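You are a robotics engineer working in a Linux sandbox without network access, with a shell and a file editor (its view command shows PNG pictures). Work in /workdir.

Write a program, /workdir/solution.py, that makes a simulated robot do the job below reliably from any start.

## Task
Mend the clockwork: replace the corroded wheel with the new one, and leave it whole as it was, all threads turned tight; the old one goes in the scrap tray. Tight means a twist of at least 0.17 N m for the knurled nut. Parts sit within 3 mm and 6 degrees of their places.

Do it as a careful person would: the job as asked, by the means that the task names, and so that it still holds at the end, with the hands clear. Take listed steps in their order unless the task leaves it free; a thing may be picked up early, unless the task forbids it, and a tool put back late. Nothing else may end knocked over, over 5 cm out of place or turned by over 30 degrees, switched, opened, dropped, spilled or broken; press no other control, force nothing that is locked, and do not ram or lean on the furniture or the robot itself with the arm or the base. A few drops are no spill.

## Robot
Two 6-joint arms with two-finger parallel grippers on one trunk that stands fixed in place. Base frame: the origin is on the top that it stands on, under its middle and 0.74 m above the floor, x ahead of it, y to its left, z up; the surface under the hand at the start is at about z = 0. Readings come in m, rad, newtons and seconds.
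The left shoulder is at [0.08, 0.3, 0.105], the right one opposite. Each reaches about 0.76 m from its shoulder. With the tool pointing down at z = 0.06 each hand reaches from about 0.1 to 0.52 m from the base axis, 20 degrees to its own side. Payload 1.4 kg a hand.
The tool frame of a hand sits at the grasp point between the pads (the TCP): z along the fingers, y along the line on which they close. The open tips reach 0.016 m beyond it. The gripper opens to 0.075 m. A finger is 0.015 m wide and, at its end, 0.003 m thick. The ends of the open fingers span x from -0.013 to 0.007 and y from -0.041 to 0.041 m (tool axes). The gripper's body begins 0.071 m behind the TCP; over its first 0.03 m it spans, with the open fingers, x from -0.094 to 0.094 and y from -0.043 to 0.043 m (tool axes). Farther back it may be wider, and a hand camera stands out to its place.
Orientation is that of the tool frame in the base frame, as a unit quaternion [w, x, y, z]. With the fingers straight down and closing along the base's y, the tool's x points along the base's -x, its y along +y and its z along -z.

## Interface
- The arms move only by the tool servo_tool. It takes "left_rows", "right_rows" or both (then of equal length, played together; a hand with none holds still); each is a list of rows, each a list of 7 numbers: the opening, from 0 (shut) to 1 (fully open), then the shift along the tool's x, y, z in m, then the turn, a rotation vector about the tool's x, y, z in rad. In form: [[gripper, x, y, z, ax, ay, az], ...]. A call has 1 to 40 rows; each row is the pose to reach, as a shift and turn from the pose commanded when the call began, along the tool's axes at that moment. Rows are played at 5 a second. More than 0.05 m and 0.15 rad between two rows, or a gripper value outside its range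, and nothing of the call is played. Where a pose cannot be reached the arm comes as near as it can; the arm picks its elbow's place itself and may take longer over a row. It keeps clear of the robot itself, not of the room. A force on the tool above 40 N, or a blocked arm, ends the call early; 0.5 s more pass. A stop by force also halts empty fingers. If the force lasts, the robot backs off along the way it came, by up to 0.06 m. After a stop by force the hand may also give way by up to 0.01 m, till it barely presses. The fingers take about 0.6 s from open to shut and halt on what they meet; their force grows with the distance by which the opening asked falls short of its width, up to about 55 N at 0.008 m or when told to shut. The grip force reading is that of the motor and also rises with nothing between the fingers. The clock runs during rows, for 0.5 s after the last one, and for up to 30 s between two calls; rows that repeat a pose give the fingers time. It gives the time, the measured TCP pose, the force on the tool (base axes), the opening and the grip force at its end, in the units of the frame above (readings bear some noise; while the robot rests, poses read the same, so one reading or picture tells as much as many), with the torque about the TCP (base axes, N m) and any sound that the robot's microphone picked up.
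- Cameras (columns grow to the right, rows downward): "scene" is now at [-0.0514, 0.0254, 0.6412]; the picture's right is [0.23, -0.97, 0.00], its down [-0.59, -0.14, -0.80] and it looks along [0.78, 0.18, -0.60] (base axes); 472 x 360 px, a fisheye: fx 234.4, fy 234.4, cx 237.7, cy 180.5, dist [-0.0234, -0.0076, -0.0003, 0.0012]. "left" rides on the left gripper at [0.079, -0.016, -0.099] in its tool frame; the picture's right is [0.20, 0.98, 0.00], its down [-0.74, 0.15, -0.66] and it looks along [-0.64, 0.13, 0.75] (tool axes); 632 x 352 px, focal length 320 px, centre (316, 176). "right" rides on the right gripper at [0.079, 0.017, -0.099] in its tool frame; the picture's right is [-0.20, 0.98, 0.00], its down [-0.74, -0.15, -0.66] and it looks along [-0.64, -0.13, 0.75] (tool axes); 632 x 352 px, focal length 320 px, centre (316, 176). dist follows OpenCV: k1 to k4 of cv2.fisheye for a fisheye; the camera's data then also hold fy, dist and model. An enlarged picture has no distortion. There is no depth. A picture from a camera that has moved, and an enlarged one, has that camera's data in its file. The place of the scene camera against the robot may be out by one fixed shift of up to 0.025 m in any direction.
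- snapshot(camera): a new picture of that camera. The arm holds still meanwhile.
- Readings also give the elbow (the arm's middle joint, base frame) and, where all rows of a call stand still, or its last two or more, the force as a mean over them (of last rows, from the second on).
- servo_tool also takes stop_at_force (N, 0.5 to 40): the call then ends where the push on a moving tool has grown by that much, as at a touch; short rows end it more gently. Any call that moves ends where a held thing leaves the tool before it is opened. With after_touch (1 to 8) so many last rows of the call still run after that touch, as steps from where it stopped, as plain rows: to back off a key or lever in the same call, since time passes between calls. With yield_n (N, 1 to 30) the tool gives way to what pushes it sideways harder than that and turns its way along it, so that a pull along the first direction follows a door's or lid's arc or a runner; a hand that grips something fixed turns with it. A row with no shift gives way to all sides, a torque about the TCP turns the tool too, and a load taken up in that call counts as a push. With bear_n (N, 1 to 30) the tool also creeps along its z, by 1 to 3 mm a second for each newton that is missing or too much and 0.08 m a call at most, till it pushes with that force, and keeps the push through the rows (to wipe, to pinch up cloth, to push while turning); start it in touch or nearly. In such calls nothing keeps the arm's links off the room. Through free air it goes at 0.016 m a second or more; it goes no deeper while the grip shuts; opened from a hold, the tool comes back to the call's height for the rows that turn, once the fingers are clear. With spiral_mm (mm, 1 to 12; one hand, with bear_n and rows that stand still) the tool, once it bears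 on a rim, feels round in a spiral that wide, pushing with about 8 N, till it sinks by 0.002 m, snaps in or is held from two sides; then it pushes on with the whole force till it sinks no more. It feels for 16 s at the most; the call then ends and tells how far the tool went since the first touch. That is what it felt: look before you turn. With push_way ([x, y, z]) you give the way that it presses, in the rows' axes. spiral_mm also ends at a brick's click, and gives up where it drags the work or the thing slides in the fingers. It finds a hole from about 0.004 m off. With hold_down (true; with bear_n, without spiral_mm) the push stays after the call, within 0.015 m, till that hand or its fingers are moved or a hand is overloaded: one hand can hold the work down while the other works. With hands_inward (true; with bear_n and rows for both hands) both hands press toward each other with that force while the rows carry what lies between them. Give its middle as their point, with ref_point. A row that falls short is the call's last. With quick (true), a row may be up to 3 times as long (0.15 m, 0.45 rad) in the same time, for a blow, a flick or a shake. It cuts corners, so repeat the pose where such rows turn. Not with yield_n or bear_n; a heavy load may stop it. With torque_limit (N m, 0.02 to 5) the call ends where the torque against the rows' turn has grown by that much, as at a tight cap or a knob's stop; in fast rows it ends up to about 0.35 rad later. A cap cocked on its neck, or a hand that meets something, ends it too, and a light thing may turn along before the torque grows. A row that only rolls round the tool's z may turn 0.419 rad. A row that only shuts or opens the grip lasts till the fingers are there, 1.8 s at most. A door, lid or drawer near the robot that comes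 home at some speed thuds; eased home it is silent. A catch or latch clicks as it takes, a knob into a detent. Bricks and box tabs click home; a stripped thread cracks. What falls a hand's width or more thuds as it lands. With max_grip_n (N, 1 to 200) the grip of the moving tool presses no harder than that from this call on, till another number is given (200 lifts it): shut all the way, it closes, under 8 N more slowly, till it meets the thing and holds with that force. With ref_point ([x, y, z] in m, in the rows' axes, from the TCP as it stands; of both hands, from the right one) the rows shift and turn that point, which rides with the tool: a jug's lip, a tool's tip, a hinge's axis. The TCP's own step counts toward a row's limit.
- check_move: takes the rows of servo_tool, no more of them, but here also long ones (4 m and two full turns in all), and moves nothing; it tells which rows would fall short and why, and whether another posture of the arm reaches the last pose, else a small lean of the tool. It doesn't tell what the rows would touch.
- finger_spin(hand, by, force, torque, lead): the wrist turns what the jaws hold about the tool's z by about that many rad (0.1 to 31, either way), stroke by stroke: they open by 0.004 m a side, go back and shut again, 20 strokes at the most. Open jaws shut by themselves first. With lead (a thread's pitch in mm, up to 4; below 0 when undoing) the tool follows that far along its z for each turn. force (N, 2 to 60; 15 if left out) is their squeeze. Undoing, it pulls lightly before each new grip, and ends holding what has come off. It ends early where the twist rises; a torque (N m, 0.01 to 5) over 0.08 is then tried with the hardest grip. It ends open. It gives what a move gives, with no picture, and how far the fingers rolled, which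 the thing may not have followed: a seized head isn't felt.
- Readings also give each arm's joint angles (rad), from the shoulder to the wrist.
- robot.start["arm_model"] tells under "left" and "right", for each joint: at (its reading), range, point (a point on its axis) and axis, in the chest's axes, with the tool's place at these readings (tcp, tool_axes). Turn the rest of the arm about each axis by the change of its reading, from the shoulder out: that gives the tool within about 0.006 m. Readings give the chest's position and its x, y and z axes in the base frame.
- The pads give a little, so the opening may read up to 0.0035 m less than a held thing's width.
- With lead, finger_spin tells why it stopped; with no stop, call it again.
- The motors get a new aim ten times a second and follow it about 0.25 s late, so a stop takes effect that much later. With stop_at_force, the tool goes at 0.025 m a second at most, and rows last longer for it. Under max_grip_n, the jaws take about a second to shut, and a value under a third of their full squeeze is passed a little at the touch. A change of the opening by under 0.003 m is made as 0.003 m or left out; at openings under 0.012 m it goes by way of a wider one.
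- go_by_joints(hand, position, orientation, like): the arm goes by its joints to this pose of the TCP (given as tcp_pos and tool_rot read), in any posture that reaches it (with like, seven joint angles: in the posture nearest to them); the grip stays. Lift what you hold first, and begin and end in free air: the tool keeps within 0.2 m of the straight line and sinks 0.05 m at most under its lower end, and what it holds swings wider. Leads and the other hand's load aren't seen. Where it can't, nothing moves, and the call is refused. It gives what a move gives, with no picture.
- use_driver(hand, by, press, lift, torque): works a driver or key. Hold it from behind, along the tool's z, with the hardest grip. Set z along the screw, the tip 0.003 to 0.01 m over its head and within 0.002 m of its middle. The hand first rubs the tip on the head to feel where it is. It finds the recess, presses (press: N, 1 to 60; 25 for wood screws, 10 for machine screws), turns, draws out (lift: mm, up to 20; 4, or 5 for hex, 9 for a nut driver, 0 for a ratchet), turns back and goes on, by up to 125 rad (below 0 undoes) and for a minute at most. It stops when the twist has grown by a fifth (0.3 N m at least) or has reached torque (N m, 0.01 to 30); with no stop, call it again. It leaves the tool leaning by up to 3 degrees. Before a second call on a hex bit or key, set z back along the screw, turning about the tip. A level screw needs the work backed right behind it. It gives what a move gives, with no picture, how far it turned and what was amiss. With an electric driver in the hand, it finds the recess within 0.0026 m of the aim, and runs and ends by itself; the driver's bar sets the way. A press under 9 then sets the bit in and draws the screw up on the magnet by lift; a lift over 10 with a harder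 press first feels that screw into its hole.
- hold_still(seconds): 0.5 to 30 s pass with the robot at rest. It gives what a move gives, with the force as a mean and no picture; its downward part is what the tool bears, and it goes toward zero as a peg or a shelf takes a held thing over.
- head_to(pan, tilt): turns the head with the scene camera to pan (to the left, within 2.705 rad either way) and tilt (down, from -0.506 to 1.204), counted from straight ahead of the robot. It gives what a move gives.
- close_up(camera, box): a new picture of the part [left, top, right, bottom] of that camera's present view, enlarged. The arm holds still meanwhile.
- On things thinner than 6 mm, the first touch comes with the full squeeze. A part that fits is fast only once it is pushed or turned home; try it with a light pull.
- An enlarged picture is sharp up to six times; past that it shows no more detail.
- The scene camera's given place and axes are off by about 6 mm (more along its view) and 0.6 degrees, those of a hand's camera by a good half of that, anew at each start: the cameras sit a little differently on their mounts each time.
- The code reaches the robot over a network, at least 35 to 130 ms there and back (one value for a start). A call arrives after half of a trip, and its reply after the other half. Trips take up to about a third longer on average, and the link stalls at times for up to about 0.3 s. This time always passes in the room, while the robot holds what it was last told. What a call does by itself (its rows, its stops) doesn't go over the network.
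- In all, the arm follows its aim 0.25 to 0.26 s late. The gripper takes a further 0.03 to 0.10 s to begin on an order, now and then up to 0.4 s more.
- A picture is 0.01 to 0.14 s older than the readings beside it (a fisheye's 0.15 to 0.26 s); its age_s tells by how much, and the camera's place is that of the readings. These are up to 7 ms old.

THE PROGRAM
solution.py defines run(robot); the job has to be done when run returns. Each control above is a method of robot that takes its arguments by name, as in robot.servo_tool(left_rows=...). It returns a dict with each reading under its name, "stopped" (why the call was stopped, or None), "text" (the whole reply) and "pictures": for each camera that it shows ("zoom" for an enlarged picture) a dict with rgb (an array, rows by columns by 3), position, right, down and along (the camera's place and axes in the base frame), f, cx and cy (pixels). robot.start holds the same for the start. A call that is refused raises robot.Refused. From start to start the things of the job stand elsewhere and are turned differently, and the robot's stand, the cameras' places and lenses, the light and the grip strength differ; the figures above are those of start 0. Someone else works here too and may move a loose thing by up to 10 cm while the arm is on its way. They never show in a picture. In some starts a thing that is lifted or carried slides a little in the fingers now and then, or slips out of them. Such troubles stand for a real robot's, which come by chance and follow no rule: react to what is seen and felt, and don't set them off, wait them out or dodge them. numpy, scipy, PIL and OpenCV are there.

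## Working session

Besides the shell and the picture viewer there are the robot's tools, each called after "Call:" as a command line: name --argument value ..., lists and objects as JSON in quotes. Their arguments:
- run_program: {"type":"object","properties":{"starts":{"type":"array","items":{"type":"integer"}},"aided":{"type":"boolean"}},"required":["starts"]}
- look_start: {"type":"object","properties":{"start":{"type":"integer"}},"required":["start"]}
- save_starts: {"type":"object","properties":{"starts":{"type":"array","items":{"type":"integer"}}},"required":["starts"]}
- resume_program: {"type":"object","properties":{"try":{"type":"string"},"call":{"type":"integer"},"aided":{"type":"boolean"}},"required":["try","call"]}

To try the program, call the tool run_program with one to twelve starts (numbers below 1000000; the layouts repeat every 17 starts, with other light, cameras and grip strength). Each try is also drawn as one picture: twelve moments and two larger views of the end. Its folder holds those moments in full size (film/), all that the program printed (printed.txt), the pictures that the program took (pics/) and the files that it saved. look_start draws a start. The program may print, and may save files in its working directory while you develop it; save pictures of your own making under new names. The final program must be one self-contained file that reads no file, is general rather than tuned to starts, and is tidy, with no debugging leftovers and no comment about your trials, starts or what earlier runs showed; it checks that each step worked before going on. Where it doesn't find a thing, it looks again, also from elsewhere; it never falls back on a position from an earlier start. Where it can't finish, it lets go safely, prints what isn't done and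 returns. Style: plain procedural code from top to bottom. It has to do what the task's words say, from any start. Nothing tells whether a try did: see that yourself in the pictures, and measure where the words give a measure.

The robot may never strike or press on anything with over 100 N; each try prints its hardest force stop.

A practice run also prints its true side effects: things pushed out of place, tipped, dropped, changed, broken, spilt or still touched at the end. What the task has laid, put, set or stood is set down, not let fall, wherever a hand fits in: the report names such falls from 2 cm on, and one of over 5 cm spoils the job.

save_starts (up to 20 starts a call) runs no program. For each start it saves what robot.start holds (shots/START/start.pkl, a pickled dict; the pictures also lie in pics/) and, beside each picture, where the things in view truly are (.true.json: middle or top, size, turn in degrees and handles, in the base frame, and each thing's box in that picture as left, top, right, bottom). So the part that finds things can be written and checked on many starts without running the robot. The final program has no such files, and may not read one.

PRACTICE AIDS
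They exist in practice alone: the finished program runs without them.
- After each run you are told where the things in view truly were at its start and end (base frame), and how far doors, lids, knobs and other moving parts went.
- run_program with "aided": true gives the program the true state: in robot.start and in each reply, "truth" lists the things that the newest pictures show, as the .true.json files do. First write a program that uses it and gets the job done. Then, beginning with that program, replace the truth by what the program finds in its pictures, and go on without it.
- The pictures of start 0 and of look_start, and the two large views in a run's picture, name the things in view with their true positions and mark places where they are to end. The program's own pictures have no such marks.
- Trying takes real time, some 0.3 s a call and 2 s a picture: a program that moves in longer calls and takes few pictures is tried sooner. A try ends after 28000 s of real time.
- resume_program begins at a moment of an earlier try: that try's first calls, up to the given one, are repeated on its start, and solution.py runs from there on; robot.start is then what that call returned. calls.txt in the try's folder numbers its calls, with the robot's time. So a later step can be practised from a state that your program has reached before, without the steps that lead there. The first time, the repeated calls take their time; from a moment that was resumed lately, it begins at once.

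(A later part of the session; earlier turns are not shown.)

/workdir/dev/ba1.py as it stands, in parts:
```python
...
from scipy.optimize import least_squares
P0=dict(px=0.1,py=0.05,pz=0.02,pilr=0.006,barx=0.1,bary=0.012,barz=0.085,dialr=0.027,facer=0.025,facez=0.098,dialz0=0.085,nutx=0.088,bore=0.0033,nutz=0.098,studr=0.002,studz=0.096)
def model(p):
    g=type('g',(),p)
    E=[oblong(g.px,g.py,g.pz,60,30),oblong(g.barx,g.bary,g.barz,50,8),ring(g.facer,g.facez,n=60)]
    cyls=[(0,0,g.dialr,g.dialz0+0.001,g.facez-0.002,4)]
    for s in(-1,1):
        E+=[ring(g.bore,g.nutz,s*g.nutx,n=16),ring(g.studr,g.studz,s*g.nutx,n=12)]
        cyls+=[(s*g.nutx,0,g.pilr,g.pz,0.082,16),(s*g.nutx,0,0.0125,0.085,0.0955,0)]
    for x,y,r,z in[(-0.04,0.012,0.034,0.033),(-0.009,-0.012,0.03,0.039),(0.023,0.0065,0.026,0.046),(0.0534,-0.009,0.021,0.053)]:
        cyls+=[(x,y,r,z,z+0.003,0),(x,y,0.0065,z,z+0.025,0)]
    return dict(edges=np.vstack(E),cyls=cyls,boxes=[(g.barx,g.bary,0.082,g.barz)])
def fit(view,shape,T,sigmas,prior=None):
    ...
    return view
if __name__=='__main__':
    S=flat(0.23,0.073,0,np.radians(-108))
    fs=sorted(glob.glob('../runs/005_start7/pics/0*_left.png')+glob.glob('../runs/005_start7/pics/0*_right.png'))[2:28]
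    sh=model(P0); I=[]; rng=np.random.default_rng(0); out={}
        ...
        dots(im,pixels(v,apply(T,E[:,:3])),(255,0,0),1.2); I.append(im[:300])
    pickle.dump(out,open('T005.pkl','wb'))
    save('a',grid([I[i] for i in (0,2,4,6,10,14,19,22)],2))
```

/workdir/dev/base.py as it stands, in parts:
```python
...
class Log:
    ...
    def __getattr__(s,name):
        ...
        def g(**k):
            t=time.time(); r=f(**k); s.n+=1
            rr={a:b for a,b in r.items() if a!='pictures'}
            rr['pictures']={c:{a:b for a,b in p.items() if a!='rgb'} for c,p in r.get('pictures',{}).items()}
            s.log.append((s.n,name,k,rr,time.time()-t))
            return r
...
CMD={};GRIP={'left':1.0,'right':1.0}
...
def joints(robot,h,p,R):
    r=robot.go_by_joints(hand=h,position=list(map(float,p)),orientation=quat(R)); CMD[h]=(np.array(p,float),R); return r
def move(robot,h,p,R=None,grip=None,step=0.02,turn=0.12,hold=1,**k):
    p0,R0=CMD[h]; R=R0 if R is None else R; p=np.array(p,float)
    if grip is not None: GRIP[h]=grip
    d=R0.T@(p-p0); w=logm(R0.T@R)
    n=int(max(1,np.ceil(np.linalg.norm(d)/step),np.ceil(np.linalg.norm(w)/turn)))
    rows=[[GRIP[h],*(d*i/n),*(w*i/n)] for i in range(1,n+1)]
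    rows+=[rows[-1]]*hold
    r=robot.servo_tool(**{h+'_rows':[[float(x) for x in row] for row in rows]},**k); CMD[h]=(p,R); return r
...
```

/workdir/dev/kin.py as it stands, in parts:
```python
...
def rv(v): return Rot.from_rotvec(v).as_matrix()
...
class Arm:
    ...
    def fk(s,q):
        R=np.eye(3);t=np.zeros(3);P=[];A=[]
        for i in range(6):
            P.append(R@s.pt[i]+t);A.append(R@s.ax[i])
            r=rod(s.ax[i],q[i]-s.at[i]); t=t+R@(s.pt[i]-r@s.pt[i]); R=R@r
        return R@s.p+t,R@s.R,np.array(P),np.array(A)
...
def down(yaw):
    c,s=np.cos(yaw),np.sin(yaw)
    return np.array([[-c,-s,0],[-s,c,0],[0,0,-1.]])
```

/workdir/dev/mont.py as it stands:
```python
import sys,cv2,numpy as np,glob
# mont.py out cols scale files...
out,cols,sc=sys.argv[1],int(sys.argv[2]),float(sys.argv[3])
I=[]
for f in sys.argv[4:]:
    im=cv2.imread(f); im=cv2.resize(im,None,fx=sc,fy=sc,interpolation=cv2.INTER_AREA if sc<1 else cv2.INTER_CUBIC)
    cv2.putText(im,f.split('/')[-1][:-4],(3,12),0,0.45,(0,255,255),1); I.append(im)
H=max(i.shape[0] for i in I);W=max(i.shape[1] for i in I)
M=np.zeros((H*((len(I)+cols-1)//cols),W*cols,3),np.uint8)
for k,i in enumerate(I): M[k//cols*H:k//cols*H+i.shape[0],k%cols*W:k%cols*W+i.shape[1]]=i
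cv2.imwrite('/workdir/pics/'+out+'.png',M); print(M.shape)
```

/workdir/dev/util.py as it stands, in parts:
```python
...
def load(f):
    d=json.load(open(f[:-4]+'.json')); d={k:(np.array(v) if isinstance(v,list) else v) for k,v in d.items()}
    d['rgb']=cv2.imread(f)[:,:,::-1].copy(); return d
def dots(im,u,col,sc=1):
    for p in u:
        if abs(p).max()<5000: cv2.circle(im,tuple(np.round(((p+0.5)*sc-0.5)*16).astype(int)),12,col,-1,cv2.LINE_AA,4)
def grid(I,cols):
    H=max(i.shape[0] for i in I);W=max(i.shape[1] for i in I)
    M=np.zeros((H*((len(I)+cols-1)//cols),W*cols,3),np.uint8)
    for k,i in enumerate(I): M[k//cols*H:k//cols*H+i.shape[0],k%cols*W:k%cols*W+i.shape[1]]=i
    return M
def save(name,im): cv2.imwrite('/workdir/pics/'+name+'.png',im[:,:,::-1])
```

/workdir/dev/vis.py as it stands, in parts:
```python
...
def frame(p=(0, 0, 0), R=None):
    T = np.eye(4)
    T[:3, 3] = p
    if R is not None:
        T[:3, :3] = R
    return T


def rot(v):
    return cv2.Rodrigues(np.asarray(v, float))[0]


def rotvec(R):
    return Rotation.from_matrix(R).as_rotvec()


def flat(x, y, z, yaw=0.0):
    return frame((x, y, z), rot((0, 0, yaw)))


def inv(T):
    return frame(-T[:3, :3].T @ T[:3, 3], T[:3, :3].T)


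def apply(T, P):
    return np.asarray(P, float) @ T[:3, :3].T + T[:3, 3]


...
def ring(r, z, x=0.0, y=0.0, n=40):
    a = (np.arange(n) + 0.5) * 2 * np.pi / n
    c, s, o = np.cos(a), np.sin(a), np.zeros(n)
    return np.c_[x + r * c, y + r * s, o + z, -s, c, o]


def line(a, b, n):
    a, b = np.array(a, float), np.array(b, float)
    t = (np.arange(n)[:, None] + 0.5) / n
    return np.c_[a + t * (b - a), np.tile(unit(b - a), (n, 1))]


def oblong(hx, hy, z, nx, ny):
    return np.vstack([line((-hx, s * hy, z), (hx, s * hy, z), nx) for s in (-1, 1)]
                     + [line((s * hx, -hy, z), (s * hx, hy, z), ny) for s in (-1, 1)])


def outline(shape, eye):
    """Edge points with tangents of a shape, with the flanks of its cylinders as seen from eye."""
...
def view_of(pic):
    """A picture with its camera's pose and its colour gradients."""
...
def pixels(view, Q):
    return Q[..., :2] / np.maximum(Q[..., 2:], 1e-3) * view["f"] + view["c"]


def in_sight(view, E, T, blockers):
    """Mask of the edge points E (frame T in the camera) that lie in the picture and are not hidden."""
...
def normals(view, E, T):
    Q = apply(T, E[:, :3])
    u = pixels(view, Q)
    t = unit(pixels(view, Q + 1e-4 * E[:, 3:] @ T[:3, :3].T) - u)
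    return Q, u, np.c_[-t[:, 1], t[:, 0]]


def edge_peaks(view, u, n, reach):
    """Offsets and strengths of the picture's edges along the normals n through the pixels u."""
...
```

```bash
cd /workdir/dev; cat > ba2.py <<'EOF'
from ba1 import *
S=flat(0.23,0.073,0,np.radians(-108))
d='../runs/005_start7/pics/'
fs=sorted(glob.glob(d+'0*_left.png')+glob.glob(d+'0*_right.png'))[2:28]
masks={}
for h in('left','right'):
    A=np.array([cv2.GaussianBlur(cv2.imread(f),(0,0),1).max(2) for f in glob.glob(d+'*_'+h+'.png')])
    m=(np.percentile(A,85,axis=0)<95).astype(np.uint8); m[215:]=np.maximum(m[215:],0)
    masks[h]=cv2.dilate(m,np.ones((7,7),np.uint8))
P=dict(P0); P.update(pz=0.0245,py=0.05,bary=0.0115,facez=0.0975)
sh=model(P); rng=np.random.default_rng(0); V=[];Ts=[]
for f in fs:
    h=f.split('_')[-1][:-4]
    v=view_of(load(f)); v['free']=1-masks[h]; T0=inv(v['pose'])@S; best=None
    for k in range(60):
        T1=T0@frame((0,0,0.1))@frame(rng.normal(0,0.008,3),rot(rng.normal(0,0.035,3)))@frame((0,0,-0.1))
        T,s=fit(v,sh,T1,[10,8,6,4,3,2,1.5,1])
        if best is None or s>best[1]: best=T,s
    n=int(f.split('/')[-1][:3]); z=view_of(load(d+'%03d_zoom.png'%(n+1)))
    k=z['f']/v['f']; M=np.array([[k,0,z['c'][0]-k*v['c'][0]],[0,k,z['c'][1]-k*v['c'][1]]])
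    z['free']=cv2.warpAffine(v['free'],M,(632,352),flags=cv2.INTER_NEAREST)
    V.append((v,z)); Ts.append(best[0]); print(n,round(best[1],2),end='; ')
keys=[k for k in P if k not in('nutx','nutz','dialz0')]
for sg in [2,1.5,1,1,0.7,0.7]:
    C=[]; sh=model(P)
    for (v,z),T in zip(V,Ts):
        for w in(v,z):
            eye=inv(T)[:3,3]; E=outline(sh,eye); ok=np.nonzero(in_sight(w,E,T,[(sh,T,-0.0003)]))[0]
            s2=sg*w['f']/v['f']
            Q,u,n=normals(w,E[ok],T); off,st=edge_peaks(w,u,n,int(2.5*s2+2))
            ww=st*np.exp(-0.5*(off/s2)**2); j=ww.argmax(1); W=ww.max(1); y=off[np.arange(len(j)),j]
            C.append((w,eye,ok,u+y[:,None]*n,n,np.sqrt(W)))
    def res(x):
        p=dict(P); p.update(zip(keys,x[:len(keys)])); s_=model(p); r=[]
        for i,(w,eye,ok,u,n,W) in enumerate(C):
            dd=x[len(keys)+6*(i//2):][:6]; T=Ts[i//2]@frame(dd[:3],rot(dd[3:]))
            r.append(((pixels(w,apply(T,outline(s_,eye)[ok,:3]))-u)*n).sum(1)*W)
        return np.concatenate(r)
    x=np.r_[[P[k] for k in keys],np.zeros(6*len(Ts))]; r0=res(x); Jm=np.array([(res(x+1e-6*e)-r0)/1e-6 for e in np.eye(len(x))]).T
    dx=np.zeros(len(x))
    for it in range(5):
        w=1/(1+((r0+Jm@dx)/0.5)**2); dx=-np.linalg.solve((Jm.T*w)@Jm+np.eye(len(x))*1e3,(Jm.T*w)@r0)
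    x+=dx; P.update(zip(keys,x[:len(keys)])); Ts=[T@frame(dd[:3],rot(dd[3:])) for T,dd in zip(Ts,x[len(keys):].reshape(-1,6))]
    print(np.median(np.abs(r0+Jm@dx)).round(3),{k:round(float(v)*1000,2) for k,v in P.items()})
sh=model(P); I=[]
for (v,z),T,f in zip(V,Ts,fs):
    T,s=fit(v,sh,T,[1]); print(f[-13:],round(s,2),end='; ')
    im=cv2.resize(v['rgb'],None,fx=1.2,fy=1.2); E=outline(sh,inv(T)[:3,3]); E=E[in_sight(v,E,T,[(sh,T,-0.0003)])]
    dots(im,pixels(v,apply(T,E[:,:3])),(255,0,0),1.2); I.append(im[:250])
pickle.dump(dict(zip(fs,Ts)),open('T005.pkl','wb'))
save('a',grid([I[i] for i in (0,2,4,14,16,19,22,24)],2))
EOF
time python3 ba2.py
```

```text
3 0.54; 7 0.64; 10 0.69; 13 0.69; 16 0.63; 20 0.8; 23 0.78; 26 0.81; 30 0.46; 33 0.69; 36 0.62; 40 0.77; 43 0.68; 46 0.62; 50 0.82; 53 0.52; 57 0.66; 60 0.67; 64 0.66; 67 0.62; 73 0.7; 77 0.56; 80 0.61; 84 0.75; 87 0.76; 91 0.75; 0.351 {'px': 99.68, 'py': 49.46, 'pz': 26.37, 'pilr': 5.82, 'barx': 99.68, 'bary': 11.57, 'barz': 84.9, 'dialr': 26.83, 'facer': 25.18, 'facez': 97.54, 'dialz0': 85.0, 'nutx': 88.0, 'bore': 3.14, 'nutz': 98.0, 'studr': 1.99, 'studz': 96.26}
0.295 {'px': 99.64, 'py': 49.43, 'pz': 26.58, 'pilr': 5.81, 'barx': 99.69, 'bary': 11.6, 'barz': 84.92, 'dialr': 26.83, 'facer': 25.22, 'facez': 97.61, 'dialz0': 85.0, 'nutx': 88.0, 'bore': 3.15, 'nutz': 98.0, 'studr': 2.02, 'studz': 96.3}
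0.251 {'px': 99.62, 'py': 49.43, 'pz': 26.63, 'pilr': 5.81, 'barx': 99.65, 'bary': 11.61, 'barz': 84.92, 'dialr': 26.83, 'facer': 25.21, 'facez': 97.64, 'dialz0': 85.0, 'nutx': 88.0, 'bore': 3.16, 'nutz': 98.0, 'studr': 2.03, 'studz': 96.29}
0.246 {'px': 99.62, 'py': 49.44, 'pz': 26.63, 'pilr': 5.81, 'barx': 99.63, 'bary': 11.61, 'barz': 84.93, 'dialr': 26.83, 'facer': 25.2, 'facez': 97.68, 'dialz0': 85.0, 'nutx': 88.0, 'bore': 3.17, 'nutz': 98.0, 'studr': 2.04, 'studz': 96.31}
0.213 {'px': 99.63, 'py': 49.46, 'pz': 26.62, 'pilr': 5.81, 'barx': 99.62, 'bary': 11.62, 'barz': 84.91, 'dialr': 26.85, 'facer': 25.18, 'facez': 97.71, 'dialz0': 85.0, 'nutx': 88.0, 'bore': 3.18, 'nutz': 98.0, 'studr': 2.04, 'studz': 96.3}
0.211 {'px': 99.64, 'py': 49.48, 'pz': 26.61, 'pilr': 5.81, 'barx': 99.63, 'bary': 11.62, 'barz': 84.89, 'dialr': 26.86, 'facer': 25.16, 'facez': 97.72, 'dialz0': 85.0, 'nutx': 88.0, 'bore': 3.18, 'nutz': 98.0, 'studr': 2.04, 'studz': 96.31}
/003_left.png 0.6; /007_left.png 0.71; /010_left.png 0.81; /013_left.png 0.76; /016_left.png 0.76; /020_left.png 0.85; /023_left.png 0.85; /026_left.png 0.87; /030_left.png 0.48; /033_left.png 0.68; /036_left.png 0.6; /040_left.png 0.82; /043_left.png 0.68; /046_left.png 0.6; /050_left.png 0.85; /053_left.png 0.53; /057_left.png 0.67; /060_left.png 0.74; /064_left.png 0.72; /067_left.png 0.6; 073_right.png 0.79; 077_right.png 0.54; 080_right.png 0.68; 084_right.png 0.79; 087_right.png 0.74; 091_right.png 0.8; 
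real	0m47.930s
user	0m48.520s
sys	0m0.632s
```

View /workdir/pics/a.png

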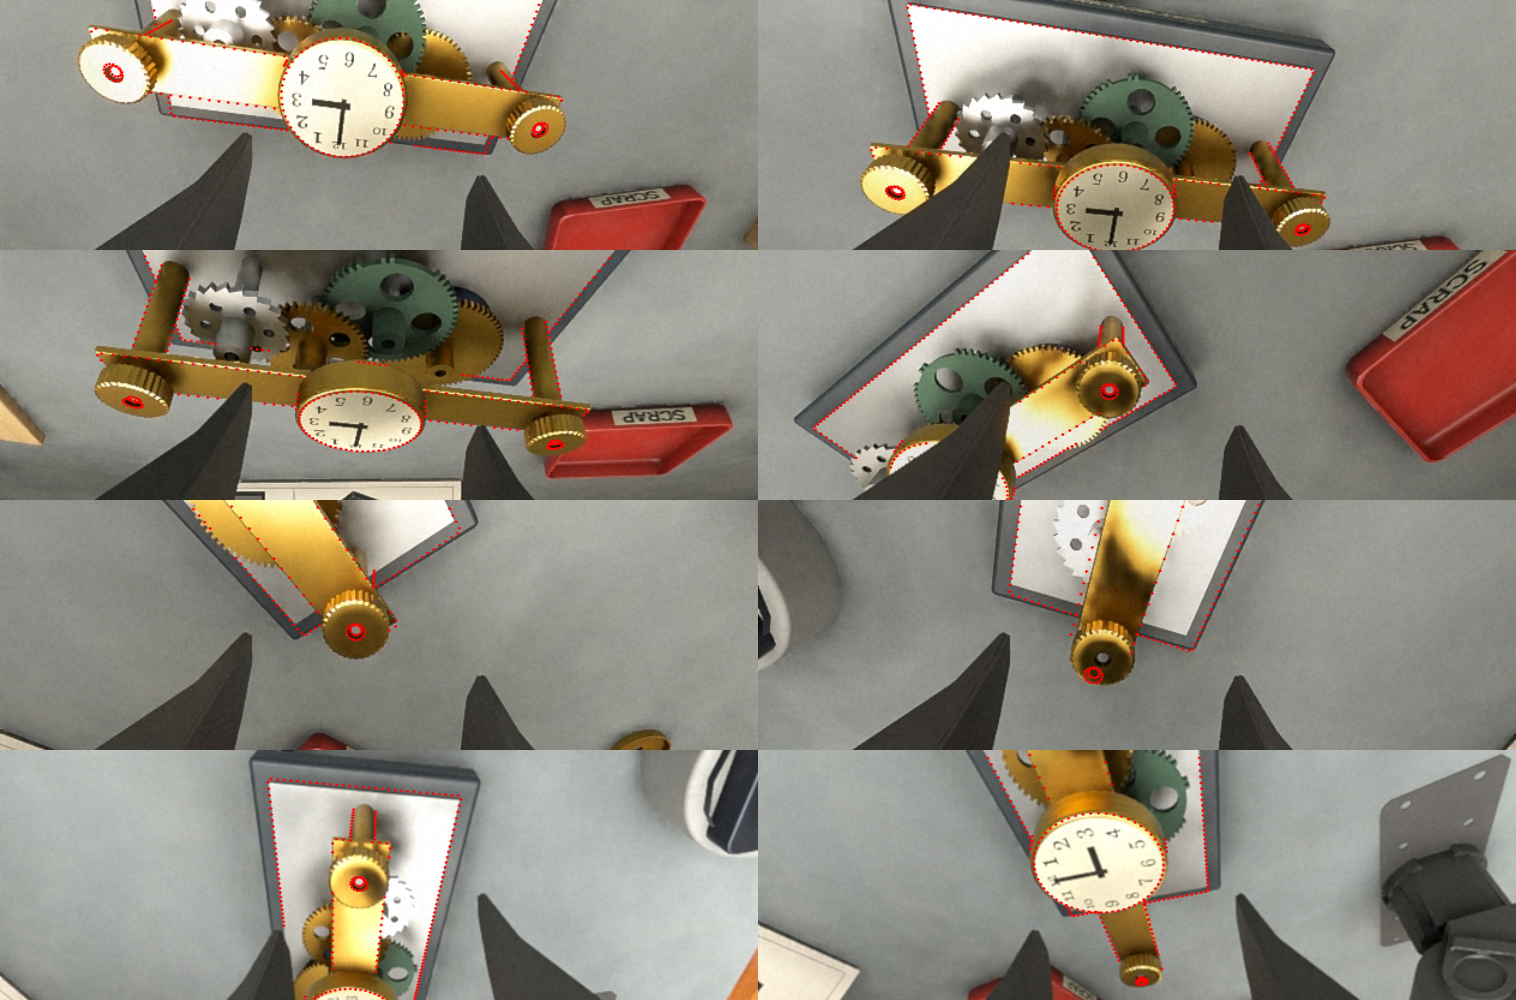

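```bash
cd /workdir/dev; python3 - <<'EOF'
s=open('ba1.py').read()
s=s.replace("P0=dict(px=0.1,py=0.05,pz=0.02,pilr=0.006,barx=0.1,bary=0.012,barz=0.085,dialr=0.027,facer=0.025,facez=0.098,dialz0=0.085,nutx=0.088,bore=0.0033,nutz=0.098,studr=0.002,studz=0.096)",
"P0=dict(px=0.0996,py=0.0495,pz=0.0268,pilr=0.0059,barx=0.0996,bary=0.0116,barz=0.0849,dialr=0.0269,facer=0.0252,facez=0.0977,dialz0=0.085,nutx=0.088,bore=0.0032,nutz=0.098,studr=0.002,studz=0.0963,bx=0.109,by=0.059,bz=0.023,nr=0.0120,nz=0.097)")
s=s.replace("ring(g.facer,g.facez,n=60)]","ring(g.facer,g.facez,n=60),oblong(g.bx,g.by,g.bz,30,16)]")
s=s.replace("ring(g.studr,g.studz,s*g.nutx,n=12)]","ring(g.studr,g.studz,s*g.nutx,n=12),ring(g.nr,g.nz,s*g.nutx,n=30)]")
open('ba1.py','w').write(s)
s=open('ba2.py').read()
s=s.replace("P.update(pz=0.0245,py=0.05,bary=0.0115,facez=0.0975)","").replace("range(60)","range(100)").replace("[10,8,6,4,3,2,1.5,1]","[8,6,4,3,2,1.5,1][k%3:]")
s=s.replace("    print(np.median","    if sg<0.8: print(np.median")
open('ba2.py','w').write(s)
EOF
python3 ba2.py | tail -2
cat > err.py <<'EOF'
from vis import *; from util import *
Ts=pickle.load(open('T005.pkl','rb')); L=pickle.load(open('../runs/005_start7/log.pkl','rb'))
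S=flat(0.23,0.073,0,np.radians(-108))
pics=[(i,l) for i,l in enumerate(L) if l[1]=='snapshot']
for (f,T),(i,l) in zip(Ts.items(),pics):
    h=l[2]['camera']; r=L[i-1][3]; W=frame(r[h+'_tcp_pos'],Rotation.from_quat(np.roll(r[h+'_tool_rot'],-1)).as_matrix())
    C=view_of(load(f))['pose']; M=inv(W)@C; Wt=S@inv(T)@inv(M)
    print(f[-13:-4],np.round(r[h+'_joint angles'],2)[[0,1,3,4,5,6]],'dp',((Wt-W)[:3,3]*1000).round(1),'drot',np.degrees(rotvec(Wt[:3,:3]@W[:3,:3].T)).round(1),'tool',np.degrees(rotvec(W[:3,:3].T@Wt[:3,:3])).round(1))
EOF
python3 err.py
```

```text
0.177 {'px': 99.62, 'py': 49.53, 'pz': 26.64, 'pilr': 5.86, 'barx': 99.7, 'bary': 11.7, 'barz': 84.72, 'dialr': 26.82, 'facer': 25.66, 'facez': 97.13, 'dialz0': 85.0, 'nutx': 88.0, 'bore': 3.24, 'nutz': 98.0, 'studr': 2.08, 'studz': 96.22, 'bx': 110.02, 'by': 59.86, 'bz': 21.74, 'nr': 12.31, 'nz': 97.18}
/003_left.png 0.78; /007_left.png 0.77; /010_left.png 0.78; /013_left.png 0.81; /016_left.png 0.48; /020_left.png 0.88; /023_left.png 0.88; /026_left.png 0.88; /030_left.png 0.8; /033_left.png 0.85; /036_left.png 0.88; /040_left.png 0.85; /043_left.png 0.86; /046_left.png 0.88; /050_left.png 0.86; /053_left.png 0.83; /057_left.png 0.84; /060_left.png 0.77; /064_left.png 0.83; /067_left.png 0.86; 073_right.png 0.81; 077_right.png 0.83; 080_right.png 0.8; 084_right.png 0.82; 087_right.png 0.75; 091_right.png 0.69; /003_left [0.85 0.18 1.49 1.46 1.57 0.53] dp [ 10.5  10.4 -10.2] drot [ 3.1 -0.4 -1.7] tool [-3.   0.6  1.7]
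/007_left [0.85 0.18 1.61 1.35 1.57 0.53] dp [ 10.1  10.9 -10.3] drot [ 3.  -0.3 -1.9] tool [-3.   0.6  1.9]
/010_left [0.95 0.09 1.69 1.36 1.57 0.63] dp [ 10.6  12.8 -10.9] drot [ 2.6 -1.7 -1.8] tool [-3.  -0.8  1.8]
/013_left [ 1.05 -0.08  1.75  1.28  1.74  0.72] dp [ 13.4  11.5 -10.1] drot [ 3.5 -0.6 -1.3] tool [-3.1  0.5  2.2]
/016_left [ 1.13 -0.21  1.99  1.05  1.88  0.77] dp [11.4 14.8 -5.5] drot [ 2.3  0.9 -3.7] tool [-0.1  1.6  4.2]
/020_left [0.79 0.1  1.67 1.37 1.57 1.13] dp [  5.   13.9 -11.4] drot [ 3.1 -0.1 -1.9] tool [-2.8 -1.1  1.9]
/023_left [0.78 0.01 1.76 1.38 1.57 1.73] dp [ -0.3  14.3 -11.7] drot [ 2.9 -0.1 -1.9] tool [-1.6 -2.4  1.9]
/026_left [0.78 0.1  1.66 1.38 1.57 1.14] dp [  6.   14.6 -11.2] drot [ 3.  -0.1 -1.7] tool [-2.8 -1.1  1.7]
/030_left [0.85 0.18 1.57 1.39 1.57 0.54] dp [ 10.8  11.1 -10.2] drot [ 3.  -0.4 -1.8] tool [-2.9  0.6  1.8]
/033_left [ 0.94  0.21  1.53  1.4   1.57 -0.1 ] dp [12.7  4.5 -9.3] drot [ 3.2 -0.7 -1.6] tool [-2.2  2.4  1.6]
/036_left [ 1.03  0.17  1.58  1.39  1.57 -0.71] dp [10.3 -0.4 -9.1] drot [ 3.1 -1.  -1.7] tool [-0.5  3.2  1.7]
/040_left [ 1.08  0.06  1.7   1.37  1.57 -1.36] dp [ 5.1 -2.1 -9.8] drot [ 2.9 -1.1 -1.7] tool [1.5 2.7 1.7]
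/043_left [ 1.08  0.    1.77  1.38  1.57 -1.8 ] dp [  0.8  -1.9 -10.6] drot [ 2.9 -1.  -1.9] tool [2.6 1.8 1.9]
/046_left [ 1.03  0.16  1.59  1.39  1.57 -0.72] dp [ 9.3 -1.2 -9.1] drot [ 3.1 -1.  -1.9] tool [-0.5  3.2  1.9]
/050_left [ 0.7   0.05  1.73  1.36  1.57 -0.36] dp [11.   2.6 -8.5] drot [ 2.9 -0.1 -1.9] tool [-1.5  2.4  1.9]
/053_left [0.58 0.05 1.73 1.36 1.57 0.26] dp [ 8.9  8.3 -9.3] drot [ 3.   0.2 -1.9] tool [-2.8  1.1  1.9]
/057_left [ 0.48 -0.02  1.81  1.36  1.57  1.  ] dp [  2.1  11.9 -10.1] drot [ 2.9  0.6 -2. ] tool [-2.8 -0.9  2. ]
/060_left [1.05 0.4  1.3  1.44 1.57 0.74] dp [ 11.2  11.2 -11.9] drot [ 3.1 -1.  -1.8] tool [-3.3  0.   1.8]
/064_left [1.13 0.45 1.23 1.46 1.57 0.09] dp [ 13.1   5.7 -10.6] drot [ 2.9 -1.3 -1.7] tool [-2.6  1.9  1.7]
/067_left [ 1.2   0.43  1.26  1.45  1.57 -0.54] dp [ 10.8   0.4 -10.7] drot [ 2.8 -1.5 -1.7] tool [-1.   3.   1.7]
073_right [1.   0.27 1.47 1.4  1.56 1.  ] dp [-11.2   9.5   2.9] drot [ 2.1 -0.8 -0.8] tool [-2.1 -0.8  0.8]
077_right [1.06 0.35 1.37 1.42 1.57 0.36] dp [-11.1   6.1   1.4] drot [ 2.1 -0.6 -0.8] tool [-1.2 -1.8  0.8]
080_right [ 1.16  0.36  1.36  1.42  1.57 -0.4 ] dp [-9.3  3.3  0.8] drot [ 2.  -0.4 -0.7] tool [ 0.4 -2.   0.7]
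084_right [ 1.24  0.25  1.51  1.39  1.57 -1.2 ] dp [-5.7  4.1  1.8] drot [ 1.8 -0.3 -0.7] tool [ 1.5 -1.   0.7]
087_right [ 1.14  0.48  1.18  1.23  1.54 -0.11] dp [-11.3   2.    1.1] drot [ 2.  -0.3 -0.1] tool [-0.2 -2.   0.2]
091_right [1.14 0.49 1.16 1.28 1.72 0.6 ] dp [-16.4   6.1   1.9] drot [ 1.6 -1.9 -0.2] tool [-0.4 -2.5  0.3]
```

```bash
cd /workdir/dev; cat > err2.py <<'EOF'
from vis import *; from util import *; from kin import Arm,J
from scipy.optimize import least_squares
Ts=pickle.load(open('T005.pkl','rb')); L=pickle.load(open('../runs/005_start7/log.pkl','rb'))
st=pickle.load(open('../shots/7/start.pkl','rb'))
S=flat(0.23,0.073,0,np.radians(-108))
pics=[(i,l) for i,l in enumerate(L) if l[1]=='snapshot']
for hand in('left','right'):
  A=Arm(st,hand); D=[]
  for (f,T),(i,l) in zip(Ts.items(),pics):
    h=l[2]['camera']; r=L[i-1][3]
    if h!=hand or '016' in f or '091' in f: continue
    W=frame(r[h+'_tcp_pos'],Rotation.from_quat(np.roll(r[h+'_tool_rot'],-1)).as_matrix())
    C=view_of(load(f))['pose']; q=np.array(r[h+'_joint angles'])[J]
    p,R,_,_=A.fk(q); D.append((f[-13:-4],q,W,C,T,(p-W[:3,3])*1000))
  M=inv(D[0][2])@D[0][3]; print(M[:3,3],[ (inv(d[2])@d[3])[:3,3].round(4) for d in D[1:3]])
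  def res(x,pr=True):
    r=[]
    for f,q,W,C,T,_ in D:
        F0=frame(*A.fk(q)[:2]); F1=frame(*A.fk(q+x[:6])[:2])
        Wt=F1@inv(F0)@W
        Mt=inv(W)@C@frame(x[6:9],rot(x[9:12]))
        Wm=frame((x[12],x[13],0))@S@frame(R=rot((0,0,x[14])))@inv(T)@inv(Mt)
        r+=list((Wm-Wt)[:3,3]/0.0005)+list(rotvec(Wm[:3,:3]@Wt[:3,:3].T)/0.002)
    return np.r_[r,x/np.array([0.03]*6+[0.004]*3+[0.006]*3+[0.0003]*2+[0.005])] if pr else np.array(r).reshape(-1,6)
  s=least_squares(res,np.zeros(15)); x=s.x
  print(hand,'dq',np.degrees(x[:6]).round(2),'mount',x[6:9]*1000,np.degrees(x[9:12]).round(2),'in tool',M[:3,:3]@x[6:9]*1000,x[12:])
  for d,r in zip(D,res(x,False)): print(d[0],(r[:3]*0.5).round(1),np.degrees(r[3:]*0.002).round(2),d[5].round(1))
EOF
python3 err2.py
```

```text
[ 0.0785 -0.0159 -0.0987] [array([ 0.0783, -0.0157, -0.0991]), array([ 0.0788, -0.0159, -0.0989])]
left dq [ 0.09  0.97  0.09  0.93  2.31 -1.11] mount [4.4637 0.5864 8.5664] [ 0.01  0.05 -0.01] in tool [-5.0618  5.5965  6.0588] [-0.0008  0.0009  0.0109]
/003_left [ 0.1 -0.1  0.4] [-0.    0.01  0.07] [-0.5 -0.1 -0.3]
/007_left [ 0.1 -0.1  0.4] [-0.05  0.08 -0.09] [-0.  -0.3  0.1]
/010_left [-0.3  1.7 -0.6] [-0.45 -1.02 -0.01] [-0.5  0.1 -0.2]
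/013_left [ 0.4  1.5 -1.2] [0.38 0.41 0.01] [ 0.3  0.1 -0. ]
/020_left [-0.5 -0.4  0.1] [-0.    0.1  -0.12] [-0.4  0.3 -0.4]
/023_left [-0.7 -0.3  0.3] [-0.12  0.1  -0.11] [-0.2  0.  -0. ]
/026_left [0.6 0.2 0.3] [-0.02  0.08  0.15] [-0.1  0.2 -0.3]
/030_left [0.7 0.2 0.4] [-0.09  0.01  0.04] [-0.2  0.3 -0.4]
/033_left [ 0.6 -0.3  0.4] [0.2  0.   0.23] [-0.1 -0.3 -0.2]
/036_left [0.4 0.  0.1] [ 0.2  -0.03  0.11] [ 0.2  0.2 -0.3]
/040_left [ 0.1  0.6 -0.6] [0.06 0.02 0.09] [ 0.2 -0.1  0.1]
/043_left [-0.6  0.1 -1.1] [ 0.11  0.1  -0.1 ] [0.  0.2 0.1]
/046_left [-0.5 -0.7  0. ] [ 0.18 -0.05 -0.12] [0.2 0.1 0. ]
/050_left [-0.1 -2.4  0.2] [-0.23 -0.17 -0.12] [ 0.4 -0.1 -0.1]
/053_left [-0.1 -2.7  0.2] [-0.09 -0.18 -0.07] [-0.   0.3  0.4]
/057_left [-0.5 -2.8  0.5] [-0.12 -0.18 -0.14] [-0.1  0.2 -0.3]
/060_left [0.8 0.6 0. ] [0.22 0.04 0.01] [-0.1 -0.2  0.2]
/064_left [0.9 1.3 0.3] [ 0.1  -0.01  0.09] [-0.4  0.1  0.1]
/067_left [ 0.8  1.2 -0.4] [ 0.08 -0.02  0.13] [ 0.3  0.2 -0.2]
[ 0.0787  0.0159 -0.1004] [array([ 0.0789,  0.0161, -0.1004]), array([ 0.0794,  0.0162, -0.1001])]
right dq [ 1.37 -0.92  2.37 -3.42 -0.27  1.22] mount [-0.4724  1.3077 -8.9788] [0.   0.08 0.15] in tool [ 4.9141  0.5367 -7.6234] [0.0002 0.0002 0.0129]
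073_right [0.2 0.2 1. ] [ 0.1   0.01 -0.13] [-0.5  0.1  0.3]
077_right [ 0.4 -0.1  0.1] [ 0.09  0.04 -0.14] [ 0.  -0.  -0.4]
080_right [-0.4  0.  -0.4] [ 0.06 -0.04 -0.07] [ 0.2 -0.5  0.1]
084_right [-0.7  0.6  0.3] [-0.05 -0.01 -0.09] [-0.3 -0.1  0.2]
087_right [-0.  -1.2 -1.2] [-0.12 -0.25  0.36] [ 0.2 -0.   0.1]
```

```bash
cd /workdir/dev; cat > e3.py <<'EOF'
def run(robot):
    robot=Log(robot)
    try: go(robot)
    finally: robot.save()
def pose(yaw,lean=0,roll=0):
    return down(np.radians(yaw))@rv([0,np.radians(-lean),0])@rv([np.radians(roll),0,0])
def go(robot):
    r=joints(robot,'left',[0.3,0.16,0.15],down(0))
    r=joints(robot,'right',[0.3,-0.15,0.17],pose(70,30))
    r=move(robot,'right',[0.3,0.03,0.16],pose(90,45),hold=2)
    for g in (1,0.7,0.4,0.2,0.0):
        r=move(robot,'left',CMD['left'][0],grip=g,hold=3); print(r['left_grip_width'])
        robot.snapshot(camera='left')
        robot.close_up(camera='left',box=[186,60,446,205])
        if g in (1,0.4,0.0):
            robot.snapshot(camera='right')
            robot.close_up(camera='right',box=[216,120,416,232])
    r=move(robot,'left',CMD['left'][0],pose(60),grip=0.4,hold=2)
    robot.close_up(camera='right',box=[216,120,416,232])
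    r=move(robot,'left',CMD['left'][0],pose(-45),grip=0.4,hold=2)
    robot.close_up(camera='right',box=[216,120,416,232])
    r=move(robot,'left',CMD['left'][0],pose(-90),grip=0.4,hold=2)
    robot.close_up(camera='right',box=[216,120,416,232])
EOF
cat kin.py base.py e3.py > ../solution.py
```

```text
(no output)
```

Call:
run_program --starts '[7]'

```text
start 7: the program ran to its end; ended at 23 s after 30 calls; force stops 0; side effects: none; picture: runs/006_start7/film.png
truly, at the start (base frame, m): movement stand middle [0.23, 0.073, 0.048], turned -108.0 degrees; spring barrel middle [0.253, 0.108, 0.043], turned -108.0 degrees; third wheel middle [0.229, 0.049, 0.059], turned -108.0 degrees; escape wheel middle [0.205, 0.025, 0.066], turned -108.0 degrees; new wheel middle [0.283, -0.309, 0.025], turned -169.0 degrees; dial bridge middle [0.23, 0.073, 0.09], turned -108.0 degrees; knurled nut middle [0.256, 0.157, 0.091], turned -108.0 degrees; knurled nut middle [0.203, -0.011, 0.091], turned -108.0 degrees; corroded wheel middle [0.221, 0.085, 0.052], turned -108.0 degrees; movement scrap top [0.445, 0.28, 0.004], turned -90.0 degrees; scrap tray middle [0.445, 0.28, 0.011], turned -90.0 degrees; peg board middle [0.277, -0.276, 0.012], turned -120.0 degrees; dinner candle middle [0.45, 0.45, 0.038], turned -90.0 degrees; short candle cup middle [0.34, 0.465, 0.018], turned -90.0 degrees; dinner candle middle [0.45, 0.51, 0.038], turned -90.0 degrees; lens board middle [0.35, -0.51, 0.037], turned 0.0 degrees
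truly, at the end (base frame, m): movement stand middle [0.23, 0.073, 0.048], turned -108.0 degrees; spring barrel middle [0.253, 0.108, 0.043], turned -108.0 degrees; third wheel middle [0.229, 0.049, 0.059], turned -108.0 degrees; escape wheel middle [0.205, 0.025, 0.066], turned -108.0 degrees; new wheel middle [0.283, -0.309, 0.025], turned -169.0 degrees; dial bridge middle [0.23, 0.073, 0.09], turned -108.0 degrees; knurled nut middle [0.256, 0.157, 0.091], turned -108.0 degrees; knurled nut middle [0.203, -0.011, 0.091], turned -108.0 degrees; corroded wheel middle [0.221, 0.085, 0.052], turned -108.0 degrees; movement scrap top [0.445, 0.28, 0.004], turned -90.0 degrees; scrap tray middle [0.445, 0.28, 0.011], turned -90.0 degrees; short candle cup middle [0.34, 0.465, 0.018], turned -90.0 degrees; drip pan middle [0.24, 0.461, 0.005], turned -90.0 degrees; dinner candle middle [0.45, 0.45, 0.038], turned -90.0 degrees; peg board middle [0.277, -0.276, 0.012], turned -120.0 degrees; leaflet middle [0.626, -0.08, 0.133], turned -93.0 degrees
0.075
0.053
0.03
0.015
0.0
```

```bash
cd /workdir; d=$(ls -d runs/* | tail -1); cd $d/pics; python3 /workdir/dev/mont.py a 3 0.8 $(ls *_zoom.png | sort ) $(ls *right.png | sed -n 3p)
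```

```text
(1128, 1518, 3)
```

View /workdir/pics/a.png

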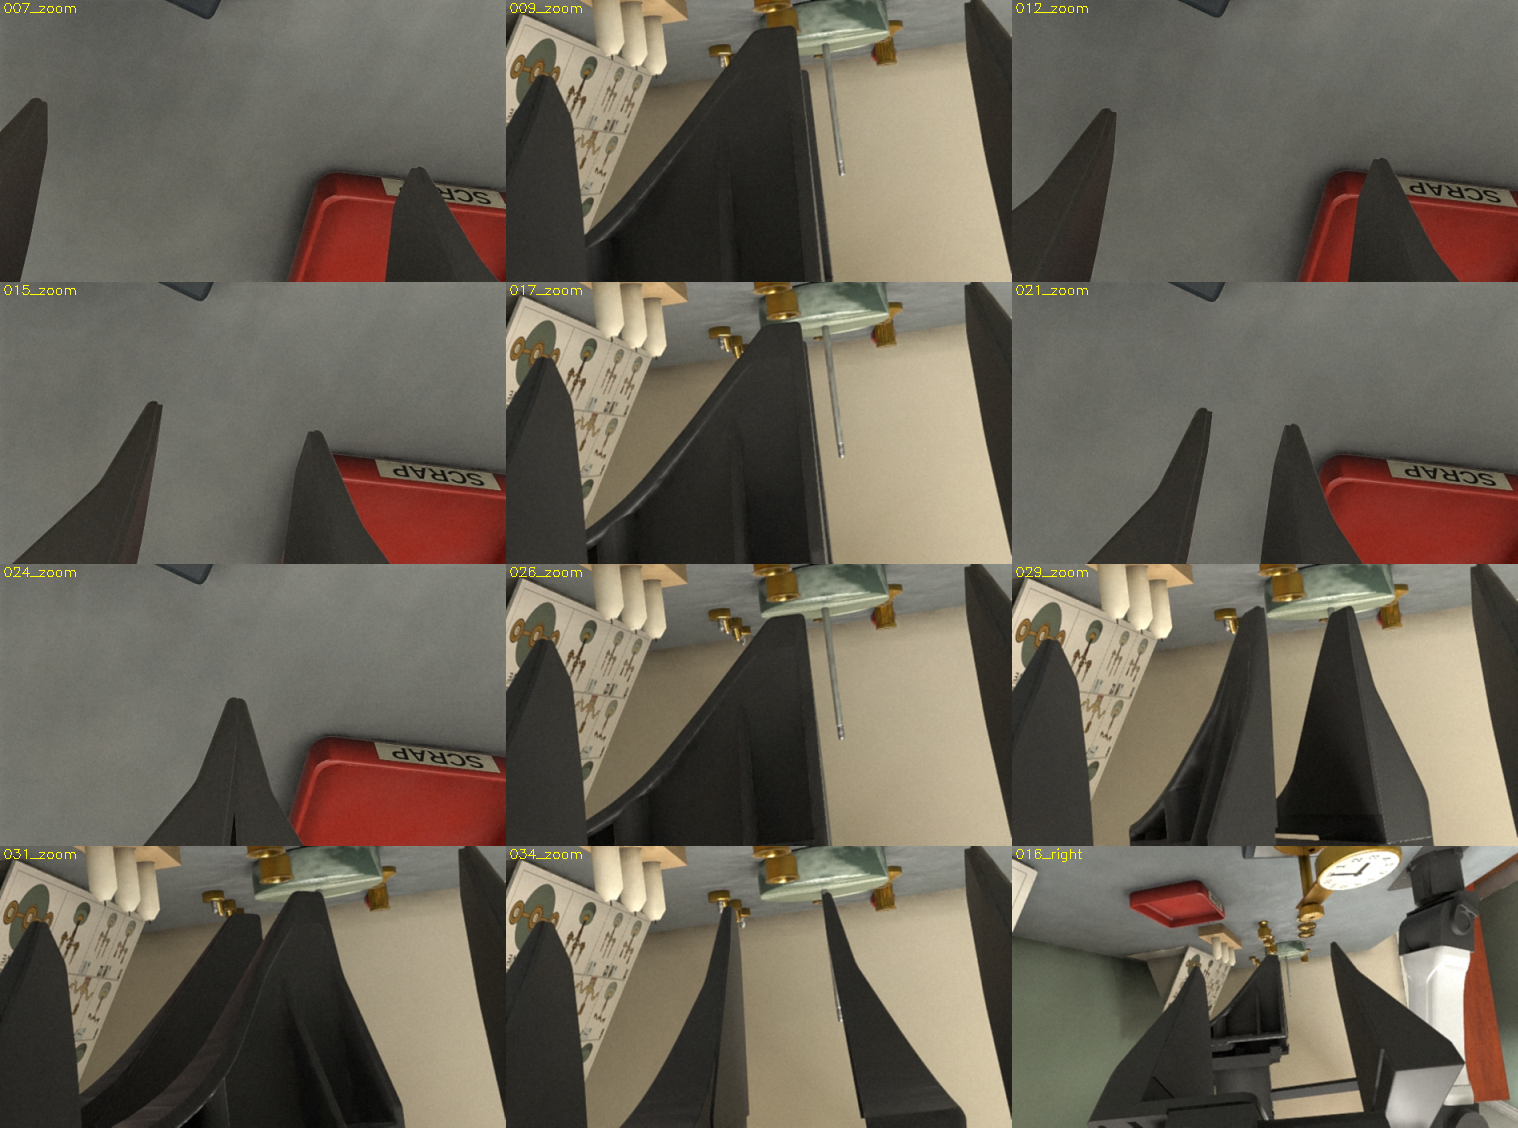

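```bash
cd /workdir/dev; cat > fing.py <<'EOF'
from vis import *; from util import *
F0=dict(a0y=0.0022,a0z=0.0155,a1y=0.0063,a1z=-0.007,a1x=0.007,a2y=0.02,a2z=-0.04,a2x=0.007,c0y=0.0002,c1x=-0.004,c1y=0.0,c1z=0.016,d1x=-0.03,d1y=0.0005,tz=0.016)
def fmodel(p,w):
    g=type('g',(),p); E=[]
    for s in(-1,1):
        P=lambda x,y,z:(x,s*(w/2+y),z)
        E+=[line(P(0.007,g.a0y,0.0153),P(g.a1x,g.a1y,g.a1z),16),line(P(g.a1x,g.a1y,g.a1z),P(g.a2x,g.a2y,-0.035),12),line(P(0.007,0.0003,0.016),P(0.007,0.0017,0.016),4),
            line(P(0.006,g.c0y,0.016),P(g.c1x,g.c1y,g.c1z),8),line(P(g.c1x,g.c1y,g.c1z),P(g.d1x,g.d1y,-0.02),16)]
    return np.vstack(E)
def ffit(v,E,T,sigmas):
    for sg in sigmas:
        ok=in_sight(v,E,T,[]); Q,u,n=normals(v,E[ok],T); off,st=edge_peaks(v,u,n,int(2.5*sg+2)); z=Q[:,2:]
        Jm=v['f']/z*np.c_[n,-(n*Q[:,:2]).sum(1,keepdims=True)/z]; d=np.zeros(3)
        for it in range(4):
            w=st*np.exp(-0.5*((off-(Jm@d)[:,None])/sg)**2); W=w.sum(1); y=(w*off).sum(1)/(W+1e-9); W=W/(W+0.3)
            d=np.linalg.solve((Jm.T*W)@Jm/sg**2+np.eye(3)/0.005**2,(Jm.T*W)@y/sg**2)
        T=frame(d)@T
    return T,(st*np.exp(-0.5*((off-(Jm@d)[:,None])/1)**2)).max(1).mean()
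def tool(r,h): return frame(r[h+'_tcp_pos'],Rotation.from_quat(np.roll(r[h+'_tool_rot'],-1)).as_matrix())
if __name__=='__main__':
    rng=np.random.default_rng(0); G=[]
    for i in range(17):
        s=pickle.load(open(f'../shots/{i}/start.pkl','rb'))
        for h in('left','right'):
            v=view_of(s['pictures'][h]); G.append(dict(T0=inv(v['pose'])@tool(s,h),views=[(v,0.075)],name=f'{i}{h}'))
    L=pickle.load(open('../runs/006_start7/log.pkl','rb'))
    G[14]['views']+=[(view_of(load(f'../runs/006_start7/pics/{n:03d}_zoom.png')),w) for n,w in((7,0.075),(12,0.0525),(15,0.03))]
    P=dict(F0); keys=[k for k in P if k not in('a0z','a2z','tz')]
    for rnd in range(2):
      for g in G:
        R=[ffit(g['views'][0][0],fmodel(P,0.075),frame(rng.normal(0,0.004,3))@g['T0'],[8,6,4,3,2,1.5,1]) for k in range(12)]
        g['T'],g['s']=max(R,key=lambda a:a[1])
      for sg in [3,2,1.5,1,1,0.7]:
        C=[]
        for i,g in enumerate(G):
            for v,w in g['views']:
                E=fmodel(P,w); ok=np.nonzero(in_sight(v,E,g['T'],[]))[0]; s2=sg*v['f']/320
                Q,u,n=normals(v,E[ok],g['T']); off,st=edge_peaks(v,u,n,int(2.5*s2+2))
                ww=st*np.exp(-0.5*(off/s2)**2); j=ww.argmax(1); y=off[np.arange(len(j)),j]
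                C.append((i,v,w,ok,u+y[:,None]*n,n,np.sqrt(ww.max(1))))
        def res(x):
            p=dict(P); p.update(zip(keys,x[:len(keys)])); M={w:fmodel(p,w) for w in(0.075,0.0525,0.03)}
            return np.concatenate([((pixels(v,apply(G[i]['T'],M[w][ok,:3])+x[len(keys)+3*i:][:3])-u)*n).sum(1)*W for i,v,w,ok,u,n,W in C])
        x=np.r_[[P[k] for k in keys],np.zeros(3*len(G))]; r0=res(x); Jm=np.array([(res(x+1e-6*e)-r0)/1e-6 for e in np.eye(len(x))]).T
        dx=np.zeros(len(x))
        for it in range(5):
            w=1/(1+((r0+Jm@dx)/0.5)**2); dx=-np.linalg.solve((Jm.T*w)@Jm+np.eye(len(x))*1e5,(Jm.T*w)@r0)
        x+=dx; P.update(zip(keys,x[:len(keys)]))
        for g,dd in zip(G,x[len(keys):].reshape(-1,3)): g['T']=frame(dd)@g['T']
      print(np.median(np.abs(r0+Jm@dx)).round(3),{k:round(float(v)*1000,2) for k,v in P.items()})
    D=np.array([inv(g['T'])[:3,3]-inv(g['T0'])[:3,3] for g in G])*1000
    print([round(float(g['s']),2) for g in G]); print(D[14],D[15]); print(D[0::2].mean(0),D[1::2].mean(0),D.std(0))
    print(np.array([inv(g['T'])[:3,3] for g in G])[0::2].std(0),np.array([inv(g['T0'])[:3,3] for g in G])[0::2].std(0))
    I=[]
    for g,k in((G[14],1),(G[14],3),(G[4],0),(G[9],0)):
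        v,w=g['views'][k]; im=v['rgb'].copy(); dots(im,pixels(v,apply(g['T'],fmodel(P,w)[:,:3])),(0,255,0)); I.append(im)
    save('a',grid(I,2))
EOF
time python3 fing.py
```

```text
0.195 {'a0y': 2.94, 'a0z': 15.5, 'a1y': 7.42, 'a1z': -11.24, 'a1x': 7.4, 'a2y': 17.24, 'a2z': -40.0, 'a2x': 7.57, 'c0y': -0.05, 'c1x': -5.61, 'c1y': -0.06, 'c1z': 15.47, 'd1x': -35.79, 'd1y': 1.12, 'tz': 16.0}
0.202 {'a0y': 2.95, 'a0z': 15.5, 'a1y': 7.42, 'a1z': -11.31, 'a1x': 7.45, 'a2y': 17.21, 'a2z': -40.0, 'a2x': 7.6, 'c0y': -0.04, 'c1x': -5.64, 'c1y': -0.06, 'c1z': 15.32, 'd1x': -35.65, 'd1y': 1.09, 'tz': 16.0}
[0.7, 0.79, 0.84, 0.88, 0.89, 0.85, 0.91, 0.84, 0.83, 0.79, 0.85, 0.9, 0.85, 0.9, 0.89, 0.86, 0.8, 0.82, 0.86, 0.79, 0.87, 0.86, 0.83, 0.88, 0.84, 0.8, 0.75, 0.78, 0.68, 0.89, 0.82, 0.91, 0.86, 0.9]
[-3.4213  5.5649  8.9573] [ 6.7951  1.7214 -3.021 ]
[ 2.5888 -0.416  -0.0743] [3.0348 0.5223 1.0306] [3.1161 2.507  3.3915]
[0.0028 0.0032 0.0036] [0.0011 0.0005 0.001 ]
real	0m7.779s
user	0m8.993s
sys	0m0.287s
```

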